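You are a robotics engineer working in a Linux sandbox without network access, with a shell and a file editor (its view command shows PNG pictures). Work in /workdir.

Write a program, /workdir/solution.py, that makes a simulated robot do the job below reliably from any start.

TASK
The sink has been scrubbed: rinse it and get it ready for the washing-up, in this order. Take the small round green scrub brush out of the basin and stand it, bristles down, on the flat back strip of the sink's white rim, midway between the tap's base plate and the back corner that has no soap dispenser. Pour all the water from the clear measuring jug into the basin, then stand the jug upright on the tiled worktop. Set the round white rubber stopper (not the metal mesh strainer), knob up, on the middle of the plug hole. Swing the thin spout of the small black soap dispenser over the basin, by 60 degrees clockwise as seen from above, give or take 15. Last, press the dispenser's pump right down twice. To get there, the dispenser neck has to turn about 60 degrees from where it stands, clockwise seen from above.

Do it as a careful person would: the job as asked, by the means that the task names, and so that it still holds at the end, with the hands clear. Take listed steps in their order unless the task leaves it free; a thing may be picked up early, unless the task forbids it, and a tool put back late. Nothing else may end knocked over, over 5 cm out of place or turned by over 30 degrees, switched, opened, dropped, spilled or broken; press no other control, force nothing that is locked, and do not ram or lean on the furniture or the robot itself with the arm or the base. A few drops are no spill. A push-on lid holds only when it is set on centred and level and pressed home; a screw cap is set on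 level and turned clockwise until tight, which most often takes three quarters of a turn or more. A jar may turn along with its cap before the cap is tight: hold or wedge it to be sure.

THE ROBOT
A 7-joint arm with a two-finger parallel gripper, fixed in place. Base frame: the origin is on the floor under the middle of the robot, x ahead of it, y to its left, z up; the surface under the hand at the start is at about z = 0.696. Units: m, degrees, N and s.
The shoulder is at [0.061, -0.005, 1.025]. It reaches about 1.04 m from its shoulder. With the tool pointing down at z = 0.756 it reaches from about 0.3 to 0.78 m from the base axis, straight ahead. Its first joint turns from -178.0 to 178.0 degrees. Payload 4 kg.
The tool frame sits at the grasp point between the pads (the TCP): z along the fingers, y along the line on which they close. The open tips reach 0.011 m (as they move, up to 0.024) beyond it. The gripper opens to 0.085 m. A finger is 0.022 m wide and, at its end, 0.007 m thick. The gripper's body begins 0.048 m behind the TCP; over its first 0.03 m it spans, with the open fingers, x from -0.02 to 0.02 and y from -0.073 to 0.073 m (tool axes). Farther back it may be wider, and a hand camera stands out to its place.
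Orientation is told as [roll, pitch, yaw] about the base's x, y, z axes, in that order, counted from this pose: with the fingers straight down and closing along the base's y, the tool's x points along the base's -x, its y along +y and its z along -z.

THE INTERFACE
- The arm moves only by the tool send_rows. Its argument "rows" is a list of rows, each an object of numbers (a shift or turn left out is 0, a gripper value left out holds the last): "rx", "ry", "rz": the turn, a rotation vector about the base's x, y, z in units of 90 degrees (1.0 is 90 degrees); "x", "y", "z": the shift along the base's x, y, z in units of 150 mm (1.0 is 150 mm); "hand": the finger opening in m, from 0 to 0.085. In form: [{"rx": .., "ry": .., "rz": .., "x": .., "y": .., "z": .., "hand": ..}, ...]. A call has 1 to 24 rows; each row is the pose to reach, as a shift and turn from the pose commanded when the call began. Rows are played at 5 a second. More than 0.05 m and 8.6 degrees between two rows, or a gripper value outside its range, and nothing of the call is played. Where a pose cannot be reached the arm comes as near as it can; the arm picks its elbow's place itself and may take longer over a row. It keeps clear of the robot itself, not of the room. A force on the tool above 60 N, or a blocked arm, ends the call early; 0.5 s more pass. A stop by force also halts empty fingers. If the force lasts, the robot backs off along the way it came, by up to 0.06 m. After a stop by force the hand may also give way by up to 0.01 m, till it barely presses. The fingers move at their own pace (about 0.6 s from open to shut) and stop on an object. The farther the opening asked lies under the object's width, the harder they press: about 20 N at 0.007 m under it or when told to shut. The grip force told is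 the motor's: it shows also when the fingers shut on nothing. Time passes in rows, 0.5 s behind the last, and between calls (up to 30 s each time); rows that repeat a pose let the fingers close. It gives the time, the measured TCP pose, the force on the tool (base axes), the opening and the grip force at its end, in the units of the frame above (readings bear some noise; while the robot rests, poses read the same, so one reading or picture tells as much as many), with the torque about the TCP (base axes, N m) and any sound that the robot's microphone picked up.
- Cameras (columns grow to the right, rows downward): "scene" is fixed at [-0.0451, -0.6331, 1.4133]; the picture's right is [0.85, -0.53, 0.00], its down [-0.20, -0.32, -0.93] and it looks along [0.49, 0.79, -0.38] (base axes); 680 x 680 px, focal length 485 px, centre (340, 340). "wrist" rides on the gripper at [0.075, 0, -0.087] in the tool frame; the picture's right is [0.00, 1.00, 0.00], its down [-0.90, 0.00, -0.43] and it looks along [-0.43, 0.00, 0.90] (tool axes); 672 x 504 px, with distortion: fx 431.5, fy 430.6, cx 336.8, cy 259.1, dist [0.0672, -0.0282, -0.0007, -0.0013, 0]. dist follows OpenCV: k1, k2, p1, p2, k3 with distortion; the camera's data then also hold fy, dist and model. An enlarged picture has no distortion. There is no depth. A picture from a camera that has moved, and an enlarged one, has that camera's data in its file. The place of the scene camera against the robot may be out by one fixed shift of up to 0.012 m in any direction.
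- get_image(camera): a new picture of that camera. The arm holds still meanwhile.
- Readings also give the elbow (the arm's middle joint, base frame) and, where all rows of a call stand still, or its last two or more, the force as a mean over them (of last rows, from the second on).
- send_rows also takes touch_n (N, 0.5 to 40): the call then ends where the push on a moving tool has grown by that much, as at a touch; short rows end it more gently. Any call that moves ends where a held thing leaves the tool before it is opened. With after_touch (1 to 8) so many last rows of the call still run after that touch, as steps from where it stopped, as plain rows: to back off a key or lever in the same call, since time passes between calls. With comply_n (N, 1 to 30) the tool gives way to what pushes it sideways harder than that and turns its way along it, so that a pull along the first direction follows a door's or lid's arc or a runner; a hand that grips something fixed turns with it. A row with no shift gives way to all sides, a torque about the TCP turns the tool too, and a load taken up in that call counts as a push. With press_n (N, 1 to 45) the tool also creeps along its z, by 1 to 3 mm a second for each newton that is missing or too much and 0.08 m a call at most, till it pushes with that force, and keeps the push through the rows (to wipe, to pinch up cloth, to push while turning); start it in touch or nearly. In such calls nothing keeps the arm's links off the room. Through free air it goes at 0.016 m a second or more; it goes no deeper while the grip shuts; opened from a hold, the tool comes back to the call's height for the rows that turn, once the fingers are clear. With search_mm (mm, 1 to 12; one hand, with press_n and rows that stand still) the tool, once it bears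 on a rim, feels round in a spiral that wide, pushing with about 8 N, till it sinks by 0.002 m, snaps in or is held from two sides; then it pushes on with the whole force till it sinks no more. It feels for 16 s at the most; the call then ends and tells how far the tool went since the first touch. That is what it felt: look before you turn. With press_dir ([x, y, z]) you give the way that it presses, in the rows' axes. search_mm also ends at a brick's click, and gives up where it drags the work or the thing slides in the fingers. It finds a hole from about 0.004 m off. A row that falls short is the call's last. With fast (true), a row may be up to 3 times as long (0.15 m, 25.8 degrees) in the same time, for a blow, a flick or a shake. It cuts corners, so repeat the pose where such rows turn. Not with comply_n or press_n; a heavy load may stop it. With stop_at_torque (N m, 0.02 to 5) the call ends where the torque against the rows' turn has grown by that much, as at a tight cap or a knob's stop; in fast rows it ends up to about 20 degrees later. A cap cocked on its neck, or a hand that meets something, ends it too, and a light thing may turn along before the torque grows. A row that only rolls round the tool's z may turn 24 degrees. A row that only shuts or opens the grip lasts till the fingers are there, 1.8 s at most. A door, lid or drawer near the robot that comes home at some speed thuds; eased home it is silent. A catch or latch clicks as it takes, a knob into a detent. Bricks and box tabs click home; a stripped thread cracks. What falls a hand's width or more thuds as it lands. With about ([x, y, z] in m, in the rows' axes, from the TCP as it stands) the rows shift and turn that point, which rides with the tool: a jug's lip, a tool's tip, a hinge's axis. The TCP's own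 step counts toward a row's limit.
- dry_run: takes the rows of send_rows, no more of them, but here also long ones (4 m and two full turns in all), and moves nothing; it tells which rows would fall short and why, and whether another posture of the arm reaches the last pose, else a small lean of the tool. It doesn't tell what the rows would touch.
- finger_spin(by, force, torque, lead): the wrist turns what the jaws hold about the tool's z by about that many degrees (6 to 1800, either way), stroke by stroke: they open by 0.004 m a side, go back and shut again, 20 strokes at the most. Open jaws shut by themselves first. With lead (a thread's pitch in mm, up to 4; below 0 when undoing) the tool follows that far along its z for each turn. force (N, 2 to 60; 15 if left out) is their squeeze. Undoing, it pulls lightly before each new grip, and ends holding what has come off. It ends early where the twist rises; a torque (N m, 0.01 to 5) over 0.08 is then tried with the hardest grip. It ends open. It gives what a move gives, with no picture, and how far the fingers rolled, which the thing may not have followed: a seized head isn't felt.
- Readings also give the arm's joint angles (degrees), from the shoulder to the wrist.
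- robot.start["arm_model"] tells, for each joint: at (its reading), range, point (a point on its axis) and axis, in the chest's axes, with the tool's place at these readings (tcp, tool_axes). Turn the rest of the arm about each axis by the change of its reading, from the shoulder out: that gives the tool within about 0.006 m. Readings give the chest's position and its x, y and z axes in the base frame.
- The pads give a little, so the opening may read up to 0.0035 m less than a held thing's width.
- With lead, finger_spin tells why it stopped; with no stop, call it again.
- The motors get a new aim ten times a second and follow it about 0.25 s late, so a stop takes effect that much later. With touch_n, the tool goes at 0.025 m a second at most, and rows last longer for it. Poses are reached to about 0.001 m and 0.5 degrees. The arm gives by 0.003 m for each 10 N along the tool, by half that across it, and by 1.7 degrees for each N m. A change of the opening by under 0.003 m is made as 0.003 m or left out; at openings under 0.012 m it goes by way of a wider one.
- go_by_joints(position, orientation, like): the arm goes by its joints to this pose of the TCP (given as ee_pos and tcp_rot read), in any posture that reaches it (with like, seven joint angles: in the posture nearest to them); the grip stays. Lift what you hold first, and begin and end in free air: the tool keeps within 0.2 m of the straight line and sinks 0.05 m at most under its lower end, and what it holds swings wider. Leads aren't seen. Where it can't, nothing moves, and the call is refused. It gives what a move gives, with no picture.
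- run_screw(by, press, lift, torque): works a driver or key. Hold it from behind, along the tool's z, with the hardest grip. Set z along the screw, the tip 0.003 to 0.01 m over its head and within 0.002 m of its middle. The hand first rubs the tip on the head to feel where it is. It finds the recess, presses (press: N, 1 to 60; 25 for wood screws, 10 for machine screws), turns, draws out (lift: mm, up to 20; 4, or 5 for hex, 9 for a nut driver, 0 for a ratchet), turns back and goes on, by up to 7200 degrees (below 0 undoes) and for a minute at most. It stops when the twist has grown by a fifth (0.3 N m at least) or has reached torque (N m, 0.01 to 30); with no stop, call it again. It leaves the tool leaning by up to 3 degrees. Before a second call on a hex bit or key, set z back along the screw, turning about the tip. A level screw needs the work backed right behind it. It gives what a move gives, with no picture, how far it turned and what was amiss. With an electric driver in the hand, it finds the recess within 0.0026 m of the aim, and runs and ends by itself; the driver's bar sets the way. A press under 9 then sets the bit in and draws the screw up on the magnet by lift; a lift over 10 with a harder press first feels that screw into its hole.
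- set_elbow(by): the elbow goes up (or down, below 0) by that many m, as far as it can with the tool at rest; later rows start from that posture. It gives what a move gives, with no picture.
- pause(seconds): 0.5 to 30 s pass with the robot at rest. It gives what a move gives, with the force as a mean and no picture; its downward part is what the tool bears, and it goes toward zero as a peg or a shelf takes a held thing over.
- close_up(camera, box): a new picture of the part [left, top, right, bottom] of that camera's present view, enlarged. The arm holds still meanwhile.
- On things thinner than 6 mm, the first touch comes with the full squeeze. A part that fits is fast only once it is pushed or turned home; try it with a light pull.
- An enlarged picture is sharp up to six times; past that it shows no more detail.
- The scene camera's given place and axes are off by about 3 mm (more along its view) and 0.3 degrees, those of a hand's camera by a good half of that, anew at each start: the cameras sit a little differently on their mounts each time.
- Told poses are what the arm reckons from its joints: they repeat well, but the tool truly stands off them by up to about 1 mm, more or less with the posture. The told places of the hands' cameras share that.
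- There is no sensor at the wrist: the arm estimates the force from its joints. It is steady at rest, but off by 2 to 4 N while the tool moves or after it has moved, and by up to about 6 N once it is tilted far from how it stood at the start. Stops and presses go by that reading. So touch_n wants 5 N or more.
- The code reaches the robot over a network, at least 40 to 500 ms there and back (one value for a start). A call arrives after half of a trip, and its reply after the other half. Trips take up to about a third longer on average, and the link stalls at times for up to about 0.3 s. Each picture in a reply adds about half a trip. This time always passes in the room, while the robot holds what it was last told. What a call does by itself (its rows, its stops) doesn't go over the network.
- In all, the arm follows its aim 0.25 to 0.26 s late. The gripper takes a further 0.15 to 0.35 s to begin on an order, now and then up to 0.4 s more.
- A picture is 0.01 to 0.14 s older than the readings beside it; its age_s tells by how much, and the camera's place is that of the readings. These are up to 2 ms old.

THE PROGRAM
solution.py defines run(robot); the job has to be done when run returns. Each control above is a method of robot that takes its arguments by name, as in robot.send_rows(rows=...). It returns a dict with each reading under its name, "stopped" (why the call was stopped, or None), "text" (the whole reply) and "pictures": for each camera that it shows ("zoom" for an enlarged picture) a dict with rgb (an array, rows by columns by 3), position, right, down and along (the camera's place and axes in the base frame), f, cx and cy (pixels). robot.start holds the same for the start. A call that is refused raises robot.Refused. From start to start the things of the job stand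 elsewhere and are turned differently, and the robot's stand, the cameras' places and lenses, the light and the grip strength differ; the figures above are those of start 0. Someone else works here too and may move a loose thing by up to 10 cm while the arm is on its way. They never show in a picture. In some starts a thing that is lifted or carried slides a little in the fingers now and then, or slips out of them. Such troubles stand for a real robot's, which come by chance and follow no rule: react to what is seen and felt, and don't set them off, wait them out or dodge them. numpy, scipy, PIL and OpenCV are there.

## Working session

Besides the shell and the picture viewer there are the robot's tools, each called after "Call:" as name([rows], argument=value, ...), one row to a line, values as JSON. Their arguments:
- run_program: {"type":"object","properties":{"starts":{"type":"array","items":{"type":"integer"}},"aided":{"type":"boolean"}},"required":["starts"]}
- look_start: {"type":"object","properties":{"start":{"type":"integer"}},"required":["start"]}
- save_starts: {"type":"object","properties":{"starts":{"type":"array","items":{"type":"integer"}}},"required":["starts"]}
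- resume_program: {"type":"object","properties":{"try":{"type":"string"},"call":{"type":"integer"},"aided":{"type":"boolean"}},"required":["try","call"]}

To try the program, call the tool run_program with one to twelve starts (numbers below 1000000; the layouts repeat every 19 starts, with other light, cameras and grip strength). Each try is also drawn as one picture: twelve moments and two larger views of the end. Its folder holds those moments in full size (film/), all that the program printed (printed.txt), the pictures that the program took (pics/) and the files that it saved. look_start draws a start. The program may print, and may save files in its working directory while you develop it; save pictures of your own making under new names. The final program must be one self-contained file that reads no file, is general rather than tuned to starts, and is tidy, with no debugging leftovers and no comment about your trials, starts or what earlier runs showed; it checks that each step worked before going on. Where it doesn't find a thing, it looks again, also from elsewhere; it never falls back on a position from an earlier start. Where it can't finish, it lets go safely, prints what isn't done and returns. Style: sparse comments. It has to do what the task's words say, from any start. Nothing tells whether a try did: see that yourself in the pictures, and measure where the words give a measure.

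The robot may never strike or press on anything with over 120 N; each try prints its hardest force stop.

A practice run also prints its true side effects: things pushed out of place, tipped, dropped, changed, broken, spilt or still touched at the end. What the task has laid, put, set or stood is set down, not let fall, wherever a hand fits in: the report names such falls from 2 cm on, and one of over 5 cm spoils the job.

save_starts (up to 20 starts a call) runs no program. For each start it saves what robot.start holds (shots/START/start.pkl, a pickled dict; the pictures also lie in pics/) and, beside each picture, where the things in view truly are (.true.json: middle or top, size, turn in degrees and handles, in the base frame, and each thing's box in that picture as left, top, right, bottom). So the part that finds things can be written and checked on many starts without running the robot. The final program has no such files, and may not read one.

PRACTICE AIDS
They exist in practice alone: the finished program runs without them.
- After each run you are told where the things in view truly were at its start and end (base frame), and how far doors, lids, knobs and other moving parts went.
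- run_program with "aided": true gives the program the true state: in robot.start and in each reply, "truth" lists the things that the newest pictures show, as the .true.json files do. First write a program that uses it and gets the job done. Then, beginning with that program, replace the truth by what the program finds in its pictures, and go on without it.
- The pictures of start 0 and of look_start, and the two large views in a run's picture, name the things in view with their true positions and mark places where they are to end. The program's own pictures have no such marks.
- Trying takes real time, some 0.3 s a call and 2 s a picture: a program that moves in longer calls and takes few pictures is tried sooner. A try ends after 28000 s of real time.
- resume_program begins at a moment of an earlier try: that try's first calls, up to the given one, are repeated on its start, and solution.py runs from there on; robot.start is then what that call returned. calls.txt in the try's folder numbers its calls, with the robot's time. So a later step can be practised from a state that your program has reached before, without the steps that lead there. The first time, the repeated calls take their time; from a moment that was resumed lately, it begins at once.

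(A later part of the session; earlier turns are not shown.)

```bash
cd /workdir && cat dev/e_jug.py; cat dev/summ.py; cat runs/012_start41/log.txt | cut -c1-220 | head -150
```

```text
# ---------------------------------------------------------------- ways with the jug

JUG_LIFT = 0.06
POUR_TILTS = np.linspace(0, 105, 11)
HANDY_PLACE = np.array([-0.27, 0.54, TOP_Z])

Hold = namedtuple("Hold", "side lean flip")
Pour = namedtuple("Pour", "lip swing low")


def jug_grip(jug, hold):
    """The tool's pose on the jug's wall, so many degrees round from the handle (0: wall and handle)."""
    place = jug.centre + (0.057 if hold.side else 0.081) * heading(jug.yaw + hold.side)
    return (at_height(place, JUG_RIM_Z - (0.026 if hold.lean else 0.038)),
            hand_axes(jug.yaw + hold.side + np.copysign(90, hold.lean), abs(hold.lean), hold.flip))


def jug_spheres(jug, grip):
    """Spheres round a standing jug, in the axes of the tool pose that holds it."""
    parts = np.array([(0, 0.045, 0.058), (0, 0.105, 0.066), (-0.05, 0.13, 0.026), (0.08, 0.055, 0.025)])
    centres = at_height(jug.centre, TOP_Z) + parts[:, :1] * heading(jug.yaw) + parts[:, 1:2] * Z
    return np.column_stack([(centres - grip[0]) @ grip[1], parts[:, 2]])


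def jug_approach(planner, grip):
    """Poses down to the jug's wall; far out, the first ones lean to stay within reach."""
    away = grip[0] - planner.arm.hand_length * grip[1][:, 2] - planner.shoulder
    lean = np.clip(250 * (np.linalg.norm(away + 0.11 * Z) - 0.7), 0, 24)
    share = np.array([1, 0.6, 0.25, 0])
    return swept(grip, np.cross(away, Z), lean * share, grip[0], np.outer(0.06 + 0.05 * share, Z)) + [grip]


def jug_carry(jug, grip, to, swing):
    """Tool poses from the lifted jug to above another place, turning it on the way."""
    count = int(np.ceil(max(abs(swing) / 10, apart(to, jug.centre) / 0.05, 1)))
    share = np.linspace(0, 1, count + 1)
    return swept(shifted(grip, JUG_LIFT * Z), Z, swing * share, at_height(jug.centre, 0),
                 share[:, None] * at_height(to[:2] - jug.centre[:2], 0))


def pouring(jug, grip, pour):
    """Tool poses that carry the lifted jug to the basin, and those that then tip it about its lip."""
    spout = heading(jug.yaw + 180 + pour.swing)
    lip = at_height(pour.lip, JUG_RIM_Z + JUG_LIFT)
    carry = jug_carry(jug, grip, lip - JUG_LIP * spout, pour.swing)
    sink = (pour.low - lip[2]) * np.minimum(POUR_TILTS / 70, 1) ** 1.5
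    return carry, swept(carry[-1], np.cross(Z, spout), POUR_TILTS, lip, sink[:, None] * Z)


def pour_options(jug):
    """(cost, pour) for the ways of pouring that send the water well inside the basin."""
    options = []
    for toward in (-135, -120, -105, -90, -75, 90, 105, 120, 165):
        for y in (0.2, 0.13) if toward < 0 or toward > 150 else (-0.15, -0.08):
            for x in (-0.11, -0.07, -0.02):
                if x + 0.05 * heading(toward)[0] < -0.125:
                    continue
                for swing in wrap(toward - jug.yaw - 180) + np.array([-360, 0, 360]):
                    for cost, low in ((0.0, 0.98), (0.2, 1.04), (0.8, 1.1)) if abs(swing) < 250 else ():
                        options.append((cost + abs(swing) / 400 + 0.4 * (y < 0) + 0.2 * (x < -0.1),
                                        Pour(np.array([x, y]), swing, low)))
    return options


def fitting_pours(planner, jug, grip):
    """Costs, pours and ways for which the jug and the hand keep clear of the room."""
    spheres = np.vstack([jug_spheres(jug, grip), Arm.HAND])
    costs, pours, ways = [], [], []
    for cost, pour in pour_options(jug):
        carry, tip = pouring(jug, grip, pour)
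        way = carry + tip[1:]
        position, axes = map(np.array, zip(*way))
        centres = position[:, None] + spheres[:, :3] @ axes.transpose(0, 2, 1)
        near = planner.room.distance(centres, ('jug',)) - spheres[:, 3]
        if near[:len(carry)].min() > 0.003 and near[len(carry):].min() > 0.02:
            costs.append(cost)
            pours.append(pour)
            ways.append(way)
    return costs, pours, ways


def plan_pour(planner, jug, now, sides=(0,), least=(0.02, 9.0)):
    """The best hold that the jug can be emptied with, as (choice, hold), or None."""
    plans = []
    for hold in (Hold(side, 0, flip) for side in sides for flip in (False, True)):
        grip = jug_grip(jug, hold)
        approach = jug_approach(planner, grip)
        if planner.choose([approach], now, ignore=('jug',)):
            costs, _, ways = fitting_pours(planner, jug, grip)
            plans.append((planner.choose([approach + way for way in ways], now, costs, ignore=('jug',),
                                         least=least, backward=True), hold))
    return min((plan for plan in plans if plan[0]), key=lambda plan: plan[0].cost, default=None)


def plan_shift(planner, jug, now):
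    """A hold and a way that bring the jug nearer, handle toward the robot: (choice, hold, swing) or None."""
    options, costs, ways = [], [], []
    for side in (0, 45, 70, 95, 120, 145, -45, -70, -95, -120, -145):
        for lean in (0, 20, -20, 36, -36) if side else (0,):
            for flip in (False, True):
                hold = Hold(side, lean, flip)
                grip = jug_grip(jug, hold)
                approach = jug_approach(planner, grip)
                if not planner.choose([approach], now, ignore=('jug',)):
                    continue
                for cost, yaw in ((0.0, 255), (0.2, 225), (0.3, 285), (2.5, 180), (2.5, 330), (4.0, 120)):
                    swing = wrap(yaw - jug.yaw)
                    if abs(swing) > 25 or apart(jug.centre, HANDY_PLACE) > 0.025:
                        carry = jug_carry(jug, grip, HANDY_PLACE, swing)
                        options.append((hold, swing))
                        costs.append(cost + abs(swing) / 300 + abs(lean) / 50 + 0.3 * bool(side))
                        ways.append(approach + carry + [shifted(carry[-1], -JUG_LIFT * Z)])
    choice = planner.choose(ways, now, costs, ignore=('jug',), least=(0.012, 7.0))
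    return choice and (choice, *options[choice.index])


def well_on_worktop(jug):
    return -0.325 < jug.centre[0] < -0.18 and 0.495 < jug.centre[1] < 0.8
import sys,re,glob
for d in sorted(glob.glob('/workdir/runs/%s*'%sys.argv[1]),key=lambda d:int(d.split('start')[1])):
    L=open(d+'/log.txt').read().split('\n'); out=[]; last={}; gap=0; tag=''; tilts=[]; grip=0
    for l in L:
        if l.startswith('#####'): tag=l.split()[1]
        if l.startswith(' t '):
            m=re.search(r'gap (\S+) (\S+) (.*)',l); gap=float(m[1]); g=float(m[2])
            if gap>.002: grip=max(grip,g)
            if m[3].strip() and 'as much as was asked' not in m[3]: out.append('[%s: %s]'%(tag,m[3].strip()[:110]))
        elif l.startswith('shot'):
            for n,x,y,z,yaw,t in re.findall(r'(brush|stopper|jug) \[ *(\S+) +(\S+) +(\S+) *\] yaw (\S+) tilt (\d+)',l):
                p=float(x),float(y),float(z); held=g>5 and gap>.002
                if n in last and not held and not last[n][1] and max(abs(a-b) for a,b in zip(p,last[n][0]))>.008: out.append('MOVED %s %s->%s at %s'%(n,last[n][0],p,l.split()[1]))
                last[n]=p,held
                if held and ((n=='jug')==(tag=='rinse')) and (n=='jug' or int(t)>3) and 'wrist' in l: tilts.append(n[0]+t)
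        elif l.startswith(('SLIP','refused','shift','NOTE')): out.append(l[:5] if l.startswith('shift') else l[:100])
        elif l.startswith('pour plan'): out.append(str(re.findall(r'side=(\S+), lean=(\S+),',l))+str(re.findall(r'cost=np.float64\((\d\.\d)',l)))
        elif l.startswith('touch'): out.append('t%.0f'%(1000*float(l.split()[1])))
        elif l.startswith('pressed'): out.append('p%.1f/%s'%(1000*float(l.split()[1]),l.replace(']','').split()[-1][:4]))
        elif l.startswith('choice None'): out.append('NOCHOICE '+tag)
    print(d.split('/')[-1],'grip %.0f'%grip,' '.join(out).replace("'",""),'tilts',' '.join(tilts),open(d+'/printed.txt').read()[-300:].replace('\n','|'))
##### survey
sink [ 0.546 -0.016  0.   ] -1.0 1.0575738
choice (16, array([   8.,   18.,   29.,   57.,   -1.,   95., -110.]), 0.67, 0.045, 20)
 t 6.6 [-0.0121 -0.1133  1.2137] z [ 0.15 -0.2  -0.97] q [   7   18   26   57    0   95 -110] F [0.3 0.1 0.2] T [-0.02, 0.02, -0.05] gap 0.0851 0.1  
   hop off [-2. -0. -3. -0.  1.  0. -1.]
shot 0 wrist brush [ 0.107 -0.141  0.723] yaw 22.0 tilt 0; stopper [0.057 0.429 0.917] yaw -90.0 tilt 0; jug [-0.291  0.529  0.975] yaw 41.0 tilt 0; dispenser neck 60.0; soap pump -0.0;
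choice (2, array([ 36.,  -2.,   0.,  92.,  24.,  64., -70.]), 0.49, 0.045, 20)
 t 9.3 [-0.0398  0.0027  1.3091] z [ 0.33 -0.34 -0.88] q [  37   11   31   53   17   99 -114] F [ 0.8  0.7 -1.4] T [-0.17, -0.06, -0.04] gap 0.0851 0.1  
   hop off [-1.  0. -1. -0.  0.  0. -0.]
 t 10.4 [-0.053   0.0436  1.3194] z [ 0.39 -0.33 -0.86] q [  44    8   28   55   22  100 -116] F [-0.8 -0.5 -0.5] T [0.09, -0.2, -0.02] gap 0.0851 0.0  
   hop off [-1. -0. -2.  0.  0. -0. -0.]
 t 12.3 [-0.0397  0.1021  1.2546] z [ 0.49 -0.2  -0.85] q [ 46   3  21  73  22  82 -92] F [-1.1 -0.4 -1.1] T [0.1, -0.26, 0.15] gap 0.0851 0.1  
   hop off [ 5.  0.  6.  0. -1.  0.  1.]
 t 14.2 [-0.0699  0.1795  1.1918] z [ 0.57 -0.02 -0.82] q [ 35  -2   0  92  24  63 -70] F [-1.5 -0.9  1.6] T [0.05, -0.09, 0.23] gap 0.0851 0.0  
   hop off [-1. -0. -1.  0. -0. -0.  0.]
shot 1 wrist brush [ 0.107 -0.141  0.723] yaw 22.0 tilt 0; stopper [0.057 0.429 0.917] yaw -90.0 tilt 0; jug [-0.291  0.529  0.975] yaw 41.0 tilt 0; soap pump -0.0;
sink change [-0.0146 -0.0056  1.7397] 0.72978055
choice (110, array([ 18.,   6.,   0., 127.,  38.,  35., -97.]), 0.8, 0.043, 18)
 t 17.1 [-0.0282  0.1101  1.05  ] z [ 0.59 -0.09 -0.8 ] q [ 28   1   4 117  33  35 -91] F [-1.8 -0.5  0.5] T [0.05, -0.01, 0.11] gap 0.0851 0.0  
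   hop off [ 6. -0.  7.  0.  0. -0. -0.]
 t 18.3 [-0.0871  0.0371  0.9562] z [ 0.4  -0.24 -0.88] q [ 18   6   0 127  39  34 -98] F [ 1.8 -0.2 -2.8] T [-0.05, 0.13, 0.07] gap 0.0851 0.0  
   hop off [ 0. -0.  0.  0.  1. -0. -1.]
shot 2 wrist brush [ 0.107 -0.141  0.723] yaw 22.0 tilt 0; stopper [0.057 0.429 0.917] yaw -90.0 tilt 0; jug [-0.291  0.529  0.975] yaw 41.0 tilt 0; soap pump -0.0;
   hole [-0.002  0.002  0.696] 0.9976966
##### stand_brush
choice (2, array([  4.,  17.,  -0., 119.,  44.,  29., -99.]), 0.1, 0.043, 20)
 t 20.2 [-0.0132 -0.0483  0.9337] z [ 0.38 -0.31 -0.87] q [  4  17   0 119  43  29 -99] F [-1.7  0.5 -0.6] T [-0.14, -0.26, 0.13] gap 0.0851 0.0  
   hop off [ 0. -0.  0.  0. -0. -0.  0.]
shot 3 wrist brush [ 0.107 -0.141  0.723] yaw 22.0 tilt 0; stopper [0.057 0.429 0.917] yaw -90.0 tilt 0; jug [-0.291  0.529  0.975] yaw 41.0 tilt 0; soap pump -0.0;
   fits [(0.92, array([ 0.1026, -0.1391,  0.696 ]))]
choice (10, array([  11.,   45.,   41.,  110.,  -82.,   27., -108.]), 1.7, 0.02, 20)
 t 24.8 [-0.0407 -0.043   0.87  ] z [ 0.19 -0.17 -0.97] q [   7   24   12  117    9   28 -102] F [ 0.1 -0.9  0.6] T [0.16, -0.05, 0.05] gap 0.0851 0.1  
   hop off [ 1. -0.  1.  0. -0. -0.  0.]
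 t 27.3 [-0.0195 -0.0422  0.8332] z [ 0.2  -0.03 -0.98] q [   8   31   23  115  -26   27 -104] F [-2.  -0.8  0.6] T [-0.07, -0.35, -0.07] gap 0.0851 0.1  
   hop off [ 1.  0.  1.  0. -1.  0.  1.]
 t 29.7 [ 0.0362 -0.0811  0.8177] z [ 0.33 -0.03 -0.94] q [   9   38   33  112  -59   27 -108] F [-0.9 -0.9 -0.9] T [0.0, -0.06, 0.06] gap 0.0851 0.1  
   hop off [-0. -0. -0. -0.  1.  0. -1.]
 t 31.6 [ 0.0684 -0.1286  0.8001] z [ 0.41 -0.12 -0.91] q [  11   45   40  110  -82   27 -108] F [-0.6 -0.4 -1.5] T [-0.05, -0.16, 0.04] gap 0.0851 0.0  
   hop off [-0. -0. -0.  0. -0.  0.  0.]
 t 32.5 [ 0.0683 -0.1286  0.7999] z [ 0.41 -0.11 -0.91] q [  11   45   40  110  -82   27 -108] F [-0.6 -0.3 -1.5] T [-0.07, -0.18, 0.05] gap 0.0851 0.0  
 t 33.3 [ 0.0684 -0.1286  0.7999] z [ 0.41 -0.11 -0.91] q [  11   45   40  110  -82   27 -108] F [-0.6 -0.3 -1.5] T [-0.07, -0.18, 0.05] gap 0.0851 0.2  
shot 4 wrist brush [ 0.107 -0.141  0.723] yaw 22.0 tilt 0; stopper [0.057 0.429 0.917] yaw -90.0 tilt 0; jug [-0.291  0.529  0.975] yaw 41.0 tilt 0; soap pump -0.0;
   fits [(0.94, array([ 0.1043, -0.1396,  0.696 ]))]
 t 36.0 [ 0.0877 -0.1349  0.7588] z [ 0.41 -0.12 -0.91] q [   8   51   37  107  -89   26 -102] F [-1.  -0.4  0.1] T [-0.19, -0.24, 0.29] gap 0.0851 0.1  
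shot 5 wrist brush [ 0.107 -0.141  0.723] yaw 22.0 tilt 0; stopper [0.057 0.429 0.917] yaw -90.0 tilt 0; jug [-0.291  0.529  0.975] yaw 41.0 tilt 0; soap pump -0.0;
   fits [(0.93, array([ 0.1041, -0.1392,  0.696 ]))]
 t 37.0 [ 0.0877 -0.1349  0.7593] z [ 0.41 -0.11 -0.91] q [   8   51   37  107  -89   26 -102] F [-1.  -0.4  0.2] T [-0.18, -0.23, 0.3] gap 0.0851 0.1  
 t 39.1 [ 0.104  -0.1396  0.7225] z [ 0.41 -0.12 -0.91] q [  6  56  34 103 -94  25 -98] F [-0.4 -0.8  1.4] T [0.1, 0.09, 0.21] gap 0.0851 0.1  
 t 40.7 [ 0.1042 -0.1391  0.723 ] z [ 0.41 -0.12 -0.91] q [  6  56  34 103 -94  25 -99] F [-0.5 -0.4  2.3] T [-0.05, 0.03, 0.07] gap 0.0597 24.8  
 t 41.9 [ 0.1039 -0.1392  0.7582] z [ 0.41 -0.12 -0.91] q [   8   52   37  104  -85   26 -108] F [-0.  -0.4 -1.4] T [0.05, -0.12, -0.08] gap 0.0597 24.6  
shot 6 wrist brush [ 0.107 -0.14   0.758] yaw 22.0 tilt 0; stopper [0.057 0.429 0.917] yaw -90.0 tilt 0; jug [-0.291  0.529  0.975] yaw 41.0 tilt 0; soap pump -0.0;
 t 47.5 [0.1015 0.1969 0.9767] z [ 0.39  0.16 -0.91] q [  48   33   52   92  -45   48 -138] F [-1.4 -1.8 -1.4] T [0.07, -0.26, 0.06] gap 0.0597 25.1  
 t 49.7 [0.2492 0.245  0.9766] z [ 0.33  0.27 -0.91] q [  28   53   41   49  -50   69 -134] F [-1.9 -1.  -0.8] T [0.05, -0.29, -0.12] gap 0.0597 25.1  
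 t 53.9 [0.2489 0.2449 0.942 ] z [ 0.33  0.27 -0.91] q [  29   54   42   53  -52   65 -131] F [-1.5 -0.6  1.8] T [-0.1, -0.2, -0.02] gap 0.0597 24.5 stopped in row 18: the force on the tool changed by as much as was aske
touch -1.1102230246251565e-16
 t 55.2 [0.249  0.2449 0.942 ] z [ 0.33  0.27 -0.91] q [  29   54   42   53  -52   65 -131] F [-1.3 -0.5  1.7] T [-0.1, -0.2, -0.02] gap 0.0851 0.1  
 t 59.2 [0.221  0.2219 1.0187] z [ 0.33  0.27 -0.91] q [  29   47   43   54  -48   71 -132] F [-0.  -0.3 -0.9] T [0.0, -0.13, -0.2] gap 0.0851 0.1  
 t 60.2 [0.221  0.2222 1.0189] z [ 0.33  0.27 -0.91] q [  29   47   43   54  -48   71 -132] F [-0.  -0.2 -0.8] T [0.0, -0.13, -0.21] gap 0.0851 0.0  
shot 7 wrist brush [0.246 0.248 0.942] yaw 77.0 tilt 0; stopper [0.057 0.429 0.917] yaw -90.0 tilt 0; jug [-0.291  0.529  0.975] yaw 41.0 tilt 0; soap pump -0.0;
   fits [(0.93, array([0.2481, 0.2465, 0.915 ]))]
##### rinse
choice (2, array([ 70.,  18., -28.,  46.,  31.,  98., -61.]), 0.7, 0.045, 19)
 t 63.4 [-0.0606  0.4775  1.1232] z [ 0.11  0.22 -0.97] q [ 50  32   8  50  -9  85 -96] F [-0.8 -0.7 -1.8] T [0.19, -0.25, -0.1] gap 0.0851 0.1  
   hop off [ 0.  0.  1. -0. -1.  0.  0.]
 t 66.1 [-0.3323  0.5189  1.2998] z [ 0.34  0.32 -0.88] q [ 71  18 -27  46  30  98 -61] F [-0.1 -1.4 -0.6] T [0.25, -0.19, 0.01] gap 0.0851 0.0  
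   hop off [ 1. -0.  1.  0. -1. -0.  0.]
shot 8 wrist brush [0.246 0.248 0.942] yaw 77.0 tilt 0; stopper [0.057 0.429 0.917] yaw -90.0 tilt 0; jug [-0.291  0.529  0.975] yaw 41.0 tilt 0; soap pump -0.0;
   jug Jug(centre=array([-0.2947,  0.5227,  0.903 ]), yaw=np.float64(40.43630115606667)) 0.8785947379419359
choice (1, array([  14.,   39., -121.,   89.,   61.,   94.,  -35.]), 0.58, 0.045, 20)
 t 70.9 [-0.3324  0.5107  1.203 ] z [ 0.29  0.19 -0.94] q [ 52  24 -57  60  40  96 -52] F [-2.1  0.1 -0.9] T [0.08, -0.32, -0.07] gap 0.0851 0.0  
   hop off [ 0. -0.  1. -0. -1. -0.  1.]
 t 73.0 [-0.3365  0.4841  1.1682] z [ 0.24  0.24 -0.94] q [ 33  30 -86  74  48  93 -42] F [ 0.2 -1.   0.4] T [0.11, 0.03, -0.09] gap 0.0851 0.0  
   hop off [-0. -2.  4. -0. -3. -2.  2.]
 t 75.2 [-0.3347  0.4461  1.1986] z [ 0.21  0.46 -0.86] q [  11   36 -119   89   58   90  -33] F [-0.6  1.6 -0.1] T [-0.32, -0.16, -0.41] gap 0.0851 0.1  
   hop off [-3. -3.  2. -0. -3. -3.  2.]
shot 9 wrist brush [0.246 0.248 0.942] yaw 77.0 tilt 0; stopper [0.057 0.429 0.917] yaw -90.0 tilt 0; jug [-0.291  0.529  0.975] yaw 41.0 tilt 0; soap pump -0.0;
   jug Jug(centre=array([-0.2933,  0.5236,  0.903 ]), yaw=np.float64(41.46188242929518)) 0.8733482360839844
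   water 0.046 0.9701925
pour plan Jug(centre=array([-0.2933,  0.5236,  0.903 ]), yaw=np.float64(41.46188242929518)) (np.float64(0.99973806377716), Hold(side=0, lean=0, flip=True))
 t 80.1 [-0.2983  0.4857  1.1277] z [ 0.04  0.16 -0.99] q [ 29  36 -82  70  41  93 -63] F [-1.1 -1.6 -0.9] T [0.05, -0.38, -0.03] gap 0.0851 0.1  
   hop off [-0. -1.  2. -0. -2. -1.  1.]
 t 82.5 [-0.264   0.5332  1.1047] z [-0.02  0.06 -1.  ] q [ 46  38 -50  52  27  96 -95] F [-1.3  0.  -1.3] T [0.02, -0.35, -0.1] gap 0.0851 0.1  
   hop off [-0.  0. -1.  0.  0. -0.  0.]
 t 84.6 [-0.2331  0.577   1.1186] z [ 0.04  0.09 -1.  ] q [  61   40  -19   37   13   98 -120] F [-2.3 -0.8  0.2] T [0.07, -0.51, -0.24] gap 0.0851 0.0  
   hop off [ 0. -0.  2.  0. -1. -0.  0.]
 t 85.4 [-0.2328  0.5768  1.1188] z [ 0.04  0.09 -1.  ] q [  61   40  -19   38   13   98 -120] F [-2.3 -0.8  0.2] T [0.07, -0.5, -0.24] gap 0.0851 0.0  
shot 10 wrist brush [0.246 0.248 0.942] yaw 77.0 tilt 0; stopper [0.057 0.429 0.917] yaw -90.0 tilt 0; jug [-0.291  0.529  0.975] yaw 41.0 tilt 0; soap pump -0.0;
   still Jug(centre=array([-0.2963,  0.5237,  0.903 ]), yaw=np.float64(41.60103557722603)) 0.9754228983839898
 t 88.1 [-0.2325  0.5774  1.0685] z [ 0.  0. -1.] q [  62   44  -18   38   13   99 -120] F [-0.4 -0.2  1.5] T [-0.05, -0.19, -0.05] gap 0.0851 0.0  
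shot 11 wrist brush [0.246 0.248 0.942] yaw 77.0 tilt 0; stopper [0.057 0.429 0.917] yaw -90.0 tilt 0; jug [-0.291  0.529  0.975] yaw 41.0 tilt 0; soap pump -0.0;
   still Jug(centre=array([-0.2963,  0.5237,  0.903 ]), yaw=np.float64(41.7830954649646)) 0.9798737187539378
 t 89.3 [-0.2325  0.5774  1.0689] z [ 0.  0. -1.] q [  62   44  -18   38   13   99 -120] F [-0.4 -0.2  1.5] T [-0.05, -0.18, -0.05] gap 0.0851 0.1  
 t 92.3 [-0.2328  0.5767  1.0087] z [ 0.  0. -1.] q [  60   44  -18   50   12   88 -122] F [-0.5 -1.8  0. ] T [0.28, -0.11, 0.13] gap 0.0851 0.2  
 t 94.4 [-0.2331  0.577   1.0101] z [-0.  0. -1.] q [  60   44  -18   50   12   88 -122] F [-2.  -1.8  2.7] T [0.25, 0.05, -0.09] gap 0.0503 23.8  
pour (Pour(lip=array([-0.07,  0.2 ]), swing=np.float64(33.5381175707048), low=0.98), np.float64(0.03479687583446503), np.float64(17.82726409904183))
 t 96.7 [-0.2326  0.5772  1.0696] z [-0. -0. -1.] q [  62   44  -17   37   12  100 -120] F [-2.5 -3.3 -3.7] T [0.61, -0.7, -0.07] gap 0.05 23.6  
shot 12 wrist brush [0.246 0.248 0.942] yaw 77.0 tilt 0; stopper [0.057 0.429 0.917] yaw -90.0 tilt 0; jug [-0.287  0.531  1.034] yaw 42.0 tilt 0; soap pump -0.0;
 t 100.7 [-0.0306  0.3466  1.0696] z [-0.  0. -1.] q [ 25  35 -25  56  14  92 -60] F [-1.3 -0.3 -4.2] T [0.22, -0.37, -0.03] gap 0.05 23.7  
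shot 13 wrist brush [0.246 0.248 0.942] yaw 77.0 tilt 0; stopper [0.057 0.429 0.917] yaw -90.0 tilt 0; jug [-0.052  0.285  1.034] yaw 75.0 tilt 0; soap pump -0.0;
 t 103.3 [-0.0315  0.3431  1.1149] z [ 0.13  0.5  -0.85] q [ -3  20 -38  82 -11  60 -40] F [-0.1 -0.6 -5.4] T [0.18, -0.19, -0.2] gap 0.05 23.5  
 t 108.7 [-0.046   0.2888  1.115 ] z [ 0.24  0.89 -0.38] q [-49  29 -65 113 -61  40  23] F [-0.3 -0.2 -3. ] T [-0.33, -0.07, -0.1] gap 0.05 23.9  
 t 111.4 [-0.0566  0.2515  1.1266] z [ 0.26  0.96 -0.1 ] q [-58  44 -72 121 -72  41  47] F [-0.4  1.2 -1.8] T [-0.51, -0.24, -0.18] gap 0.05 23.3  
 t 114.0 [-0.0704  0.1977  1.1356] z [0.25 0.93 0.26] q [-63  66 -70 125 -74  48  66] F [ 0.2  3.7 -0.9] T [-0.57, -0.09, -0.21] gap 0.05 23.0  
 t 117.6 [-0.0705  0.1979  1.1358] z [0.25 0.93 0.26] q [-63  66 -71 125 -74  48  66] F [ 0.3  3.7 -1.1] T [-0.56, -0.09, -0.2] gap 0.05 22.7  
shot 14 wrist brush [0.246 0.248 0.942] yaw 77.0 tilt 0; stopper [0.057 0.429 0.917] yaw -90.0 tilt 0; jug [-0.061  0.243  1.086] yaw -103.0 tilt 105; soap pump -0.0;
 t 123.1 [-0.0671  0.391   1.0691] z [-0. -0. -1.] q [ 32  35 -24  56  14  91 -72] F [ 1.1 -0.2 -3.2] T [0.21, -0.11, -0.06] gap 0.05 22.9  
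 t 126.3 [-0.233   0.577   1.0692] z [ 0. -0. -1.] q [  62   44  -18   38   13   99 -120] F [-0.1 -0.6 -0.5] T [0.2, -0.39, -0.1] gap 0.05 23.2  
 t 131.7 [-0.232   0.5775  1.011 ] z [ 0.  0. -1.] q [  60   44  -18   49   12   88 -121] F [ 0.7 -1.9 -1.2] T [0.36, -0.07, 0.04] gap 0.05 22.9  
 t 133.0 [-0.232   0.5771  1.0107] z [-0.  0. -1.] q [  60   44  -18   49   12   88 -121] F [ 0.8 -1.7 -0.2] T [0.26, 0.07, -0.01] gap 0.05 23.3 stopped in row 4: the force on the tool changed by as much as was asked; th
touch 0.0017000000000000348
 t 134.4 [-0.232   0.5771  1.0107] z [-0.  0. -1.] q [  60   44  -18   49   12   88 -121] F [ 0.9 -1.4  0. ] T [0.25, 0.09, -0.02] gap 0.0851 0.2  
 t 136.2 [-0.2321  0.5771  1.12  ] z [ 0.04  0.09 -0.99] q [  62   40  -17   37   12   98 -120] F [ 1.  -1.2  1.2] T [0.14, -0.01, 0.01] gap 0.0851 0.0  
 t 137.1 [-0.2322  0.577   1.1205] z [ 0.04  0.09 -0.99] q [  62   40  -17   37   12   98 -120] F [ 0.9 -1.5  1.6] T [0.13, 0.02, -0.01] gap 0.0851 0.1  
choice (0, array([   2.,   26., -117.,   70.,   44.,   95.,  -32.]), 0.69, 0.045, 20)
 t 139.7 [-0.2449  0.5242  1.1579] z [-0.05  0.17 -0.98] q [ 42  35 -50  48  22  97 -90] F [-1.1 -0.2 -0.4] T [-0.02, -0.2, -0.18] gap 0.0851 0.0  
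   hop off [-0. -0.  0.  0. -0. -0.  0.]
 t 142.0 [-0.2781  0.4721  1.2247] z [ 0.01  0.3  -0.95] q [ 23  28 -80  59  30  95 -59] F [ 1.1 -0.8 -0.3] T [0.1, 0.04, -0.1] gap 0.0851 0.0  
   hop off [ 1. -2.  4. -0. -3. -1.  2.]
 t 144.4 [-0.3302  0.4203  1.2972] z [ 0.17  0.47 -0.87] q [   0   24 -116   70   41   93  -30] F [ 0.4 -0.   1.4] T [-0.15, 0.08, -0.15] gap 0.0851 0.0  
   hop off [-2. -2.  2. -0. -3. -2.  2.]
shot 15 wrist brush [0.246 0.248 0.942] yaw 77.0 tilt 0; stopper [0.057 0.429 0.917] yaw -90.0 tilt 0; jug [-0.287  0.531  0.975] yaw 42.0 tilt 0; soap pump -0.0;
   jug Jug(centre=array([-0.2895,  0.5256,  0.903 ]), yaw=np.float64(41.007036811350716)) 0.8666130971100371
choice (1, array([  -1.,   24., -109.,   88.,   43.,   76.,  -20.]), 0.11, 0.045, 20)
 t 148.6 [-0.3309  0.4487  1.1988] z [ 0.21  0.46 -0.86] q [  -2   22 -109   88   41   75  -18] F [-0.5 -0.9  0.1] T [0.02, -0.18, -0.05] gap 0.0851 0.1  
   hop off [-2. -1.  1.  0. -2. -1.  1.]
shot 16 wrist brush [0.246 0.248 0.942] yaw 77.0 tilt 0; stopper [0.057 0.429 0.917] yaw -90.0 tilt 0; jug [-0.287  0.531  0.975] yaw 42.0 tilt 0; soap pump -0.0;
   jug Jug(centre=array([-0.2891,  0.5252,  0.903 ]), yaw=np.float64(40.787386169477486)) 0.8747679500256554
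   water 0.004 0.8608364
##### set_stopper
choice (0, array([ -9.,  23., -69.,  85.,  35.,  58., -26.]), 0.17, 0.045, 20)
 t 153.7 [-0.0332  0.365   1.1378] z [ 0.42  0.33 -0.85] q [ -8  22 -67  85  32  57 -24] F [-0.7 -0.3 -0.2] T [-0.07, -0.03, 0.0] gap 0.0851 0.2  
   hop off [ 1. -1.  3.  0. -2. -1.  2.]
shot 17 wrist brush [0.246 0.248 0.942] yaw 77.0 tilt 0; stopper [0.057 0.429 0.917] yaw -90.0 tilt 0; jug [-0.287  0.531  0.975] yaw 42.0 tilt 0; soap pump -0.0;
   fits [(0.92, array([0.0627, 0.4277, 0.903 ]))]
choice (69, array([ 16.,  48., -55.,  58.,  43.,  77., -23.]), 1.41, 0.02, 20)
 t 160.3 [0.0457 0.415  1.0153] z [ 0.2   0.15 -0.97] q [ 16  47 -53  58  41  76 -22] F [ 1.2 -0.6  0.1] T [0.08, 0.1, 0.06] gap 0.0851 0.1  
   hop off [ 0. -1.  2.  0. -1. -1.  1.]
 t 161.7 [0.0458 0.4148 1.0154] z [ 0.2   0.15 -0.97] q [ 16  47 -53  58  41  76 -22] F [ 1.  -0.5 -0.1] T [0.06, 0.08, 0.06] gap 0.0604 0.0  
 t 162.4 [0.0458 0.4148 1.0154] z [ 0.2   0.15 -0.97] q [ 16  47 -53  58  41  76 -22] F [ 1.  -0.5 -0.1] T [0.07, 0.08, 0.04] gap 0.0604 0.1  
shot 18 wrist brush [0.246 0.248 0.942] yaw 77.0 tilt 0; stopper [0.057 0.429 0.917] yaw -90.0 tilt 0; jug [-0.287  0.531  0.975] yaw 42.0 tilt 0; soap pump -0.0;
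   fits [(0.9, array([0.0635, 0.4289, 0.903 ]))]
 t 165.5 [0.0555 0.4225 0.9717] z [ 0.2   0.14 -0.97] q [ 17  50 -51  60  42  71 -23] F [-1.9 -1.5  0.2] T [0.12, -0.24, 0.08] gap 0.0604 0.0  
shot 19 wrist brush [0.246 0.248 0.942] yaw 77.0 tilt 0; stopper [0.057 0.429 0.917] yaw -90.0 tilt 0; jug [-0.287  0.531  0.975] yaw 42.0 tilt 0; soap pump -0.0;
   fits [(0.75, array([0.0633, 0.4284, 0.903 ]))]
 t 166.9 [0.0555 0.4226 0.9721] z [ 0.2   0.15 -0.97] q [ 17  50 -51  60  42  71 -23] F [-1.9 -1.4  0.3] T [0.11, -0.23, 0.08] gap 0.0604 0.2  
 t 169.0 [0.0635 0.4281 0.9329] z [ 0.2   0.15 -0.97] q [ 17  53 -51  62  45  68 -24] F [-0.7 -0.2 -0.4] T [-0.03, -0.16, -0.01] gap 0.0604 0.0  
 t 170.6 [0.0632 0.4285 0.9356] z [ 0.2   0.15 -0.97] q [ 17  53 -51  62  45  68 -24] F [-1.9 -0.1  3.3] T [-0.2, -0.26, -0.12] gap 0.0224 24.8  
 t 172.2 [0.0624 0.4286 0.9833] z [ 0.2   0.15 -0.97] q [ 18  50 -51  57  42  74 -22] F [ 1.1 -1.1 -1.9] T [0.05, 0.0, -0.21] gap 0.0224 24.5  
shot 20 wrist brush [0.246 0.248 0.942] yaw 77.0 tilt 0; stopper [0.057 0.429 0.965] yaw -89.0 tilt 0; jug [-0.287  0.531  0.975] yaw 42.0 tilt 0; soap pump -0.0;
 t 177.9 [-0.0165  0.0956  0.7608] z [ 0.22  0.09 -0.97] q [-16  44 -32 117  64  20 -42] F [-0.7 -1.4 -0.2] T [0.06, -0.07, -0.06] gap 0.0224 25.0  
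```

```bash
cd /workdir && python3 dev/summ.py 012; grep -h "spout off\|spout way\|press way\|  pump\|  spout" runs/012_start4*/log.txt | cut -c1-150; cat dev/d3_things.py dev/d4_jug.py
```

```text
012_start41 grip 25 t-0 [(0, 0)][] t2 t3 p15.0/12.8 p15.1/21.8 p14.8/14.9 p15.0/23.4 tilts j0 j0 j105 All steps are done.|
012_start42 grip 37 t0 [][] shift t5 t5 MOVED jug (-0.285, 0.596, 0.975)->(-0.287, 0.517, 0.975) at 12 [(0, 0)][] t16 t16 t3 p13.7/15.6 p13.9/22.8 p13.8/16.7 p14.0/23.6 tilts j0 j1 j108 All steps are done.|
012_start49 grip 39 MOVED brush (0.113, -0.139, 0.723)->(0.035, -0.117, 0.723) at 4 t0 [(0, 0)][] t3 t3 p13.7/12.9 p13.8/20.7 p13.7/13.8 p13.8/20.4 tilts j0 j0 j105 All steps are done.|
   pump [ 0.2338 -0.1898] 215.0 0.6639151573181152 0.93207705
spout off 60.0
spout way (-15, 15, False)
   pump [ 0.2339 -0.1899] 152.5 0.675969123840332 0.9039642
spout off -2.5
press way (-10, 20, False)
   pump [ 0.2341 -0.1896] 152.5 0.6780816912651062 0.9046486
spout off -2.5
   pump [ 0.2348 -0.1893] 215.0 0.6741567850112915 0.9365395
spout off 60.0
spout way (-15, 25, False)
   pump [ 0.2349 -0.1889] 152.5 0.6958602666854858 0.8998703
spout off -2.5
press way (-10, 30, False)
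   pump [ 0.2348 -0.1891] 152.5 0.6954398155212402 0.8963383
spout off -2.5
   pump [ 0.2387 -0.1891] 215.0 0.6757782697677612 0.9280962
spout off 60.0
spout way (-15, 25, False)
   pump [ 0.2387 -0.1891] 151.5 0.696096658706665 0.88186866
spout off -3.5
press way (-10, 30, False)
   pump [ 0.2388 -0.1888] 152.0 0.699056088924408 0.88132477
spout off -3.0


# ---------------------------------------------------------------- finding brush, stopper and plug hole

DOME = lathed([(0.028, 0.0295), (0.022, 0.049), (0.012, 0.054)])
STOPPER_RINGS = (0.029, 0.0415, 0.053)
FLANGE_RING = 0.0565


def ground(place):
    """The height of the surface at a place."""
    for box, z in ((BASIN, FLOOR_Z), (RIM, RIM_Z)):
        if box[0] < place[0] < box[1] and box[2] < place[1] < box[3]:
            return z
    return TOP_Z


def green_mask(view):
    red, green, blue = np.moveaxis(blur(view.rgb, 0.7), -1, 0)
    return np.clip(10 * (green - np.maximum(red, blue)) / (green + 15) - 1.5, 0, 1)


def spot_brush(view):
    """Where the brush stands upright in a view, or None."""
    mask = green_mask(view)
    _, labels, stats, middles = cv2.connectedComponentsWithStats((mask > 0.5).astype(np.uint8))
    found = [(0.8, None)]
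    for label in 1 + np.flatnonzero(stats[1:, cv2.CC_STAT_AREA] > 250):
        red, _, blue = view.rgb[labels == label].mean(0)
        for z in (FLOOR_Z, TOP_Z, RIM_Z) if blue < 0.95 * red else ():   # the sponge is a bluer green
            guess = view.under(middles[label], z + 0.04)
            if ground(guess) == z:
                xy, fit = polish(lambda xy: overlap(view, mask, [DOME + at_height(xy, z)]), guess[:2], (0.003, 0.003))
                found.append((fit, at_height(xy, z)))
    log('   fits', [(round(float(f), 2), p) for f, p in found[1:]])  # DEV
    return max(found, key=lambda entry: entry[0])[1]


def ring_fits(view, grid, radii):
    """For each radius, how well a thin dark ring round each cell of the grid shows."""
    plan = view.plan(view.light, grid)
    field, seen = lines(plan, 2.0, 0.001), np.isfinite(plan)[..., None].astype(np.float32)
    circle = heading(np.arange(0, 360, 1.5))
    return np.array([match(field, grid, radius * circle, doubled(circle))
                     / np.maximum(match(seen, grid, radius * circle, np.ones((len(circle), 1))), 0.5) for radius in radii])


def spot_stopper(view):
    """Where the stopper lies knob up in a view, or None."""
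    found = [(0.5, None)]
    for z in (FLOOR_Z, TOP_Z):
        grid = level_grid(view.under((336, 200), z + 0.005), np.clip(0.75 * (view.eye[2] - z), 0.12, 0.3), 0.001)
        fits = ring_fits(view, grid, STOPPER_RINGS)
        fit, place = peak(0.5 * (fits.min(0) + fits.mean(0)), grid)
        if abs(ground(place) - z) < 0.02:
            found.append((fit, at_height(place, z)))
    log('   fits', [(round(float(f), 2), p) for f, p in found[1:]])  # DEV
    return max(found, key=lambda entry: entry[0])[1]


def spot_plug_hole(view):
    grid = level_grid(FLOOR_Z * Z, 0.12, 0.001)
    near = np.linalg.norm(grid[..., :2], axis=2) < 0.03
    fit, place = peak(ring_fits(view, grid, [FLANGE_RING])[0] * near, grid)
    log('   hole', place, fit)  # DEV
    return place if fit > 0.5 else None


# ---------------------------------------------------------------- finding the jug

JUG_RIM_Z = 1.047
JUG_LIP = 0.07

Jug = namedtuple("Jug", "centre yaw")


def jug_rim():
    """Points on the rim of a jug whose handle points along x, and their outward normals."""
    angle = np.arange(0, 360, 2.0)
    points = (0.0592 + 0.011 * np.exp(-((angle - 180) / 16.5) ** 2))[:, None] * heading(angle)
    return points + JUG_RIM_Z * Z, unit(np.cross(np.roll(points, -1, 0) - np.roll(points, 1, 0), Z))


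RIM_POINTS, RIM_NORMALS = jug_rim()
HANDLE_POINTS = np.array([(x, y, 1.034) for y in (0.0103, -0.0103) for x in np.linspace(0.064, 0.09, 14)])
HANDLE_NORMALS = -np.sign(HANDLE_POINTS[:, 1:2]) * Y


def fit_jug(view, jug):
    """The jug's pose near a guess, and how well its bright rim and handle show there."""
    image = blur(view.white, 0.35 / np.linalg.norm(view.eye - at_height(jug.centre, JUG_RIM_Z)) ** 0.7)
    across = RIM_POINTS + np.array([0, 0.003, -0.003])[:, None, None] * RIM_NORMALS

    def fit(pose):
        axes, foot = turn(Z, pose[2]), at_height(pose, 0)
        line, outside, inside = view.sample(image, across @ axes.T + foot)
        rim = np.tanh((line - 0.25 * (outside + inside) - 0.5 * np.maximum(outside, inside)) / 0.08)
        handle = contrast(view, image, HANDLE_POINTS @ axes.T + foot, HANDLE_NORMALS @ axes.T, 0.002, 0.1)
        return (np.nansum(rim) + 2 * np.nansum(handle)) / max(np.isfinite(rim).sum() + 2 * np.isfinite(handle).sum(), 100)

    pose = (*jug.centre[:2], jug.yaw)
    for steps in ((0.002, 0.002, 5), (0.0007, 0.0007, 2)):
        pose, best = polish(fit, pose, steps)
    return Jug(at_height(pose, TOP_Z), pose[2]), best


def spot_jug(view):
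    """The jug that stands upright in a view, or None."""
    grid = level_grid(view.under((336, 220), JUG_RIM_Z), 0.3, 0.00125)
    field = -lines(view.plan(view.white, grid), 1.0, 0.012)
    guesses = []
    for yaw in range(0, 360, 9):
        fit, place = peak(match(field, grid, RIM_POINTS, doubled(RIM_NORMALS @ turn(Z, yaw).T), yaw), grid)
        guesses.append((fit, yaw, place))
    guesses.sort(key=lambda guess: -guess[0])
    jug, fit = max((fit_jug(view, Jug(place, yaw)) for _, yaw, place in guesses[:12]), key=lambda found: found[1])
    log('   jug', jug, fit)  # DEV
    return jug if fit > 0.5 else None


def still_there(view, jug):
    seen, fit = fit_jug(view, jug)
    log('   still', seen, fit)  # DEV
    return fit > 0.45 and apart(seen.centre, jug.centre) < 0.006 and abs(seen.yaw - jug.yaw) < 10


def water_depth(view, jug):
    """The height of the bluish disc in the jug: its water, or else its bottom."""
    red, green, blue = np.moveaxis(blur(view.rgb, 1.2), -1, 0)
    tint = np.log((green + blue + 20) / (2 * red + 20))
    circle, depths = heading(np.arange(0, 360, 4.0)), np.arange(0.004, 0.11, 0.002)
    shows = [np.nansum(contrast(view, tint, jug.centre + depth * Z + (0.0485 + 0.06 * depth) * circle, -circle, 0.003, 0.05))
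             for depth in depths]
    log('   water', depths[np.argmax(shows)], max(shows) / 90)  # DEV
    return depths[np.argmax(shows)]
```

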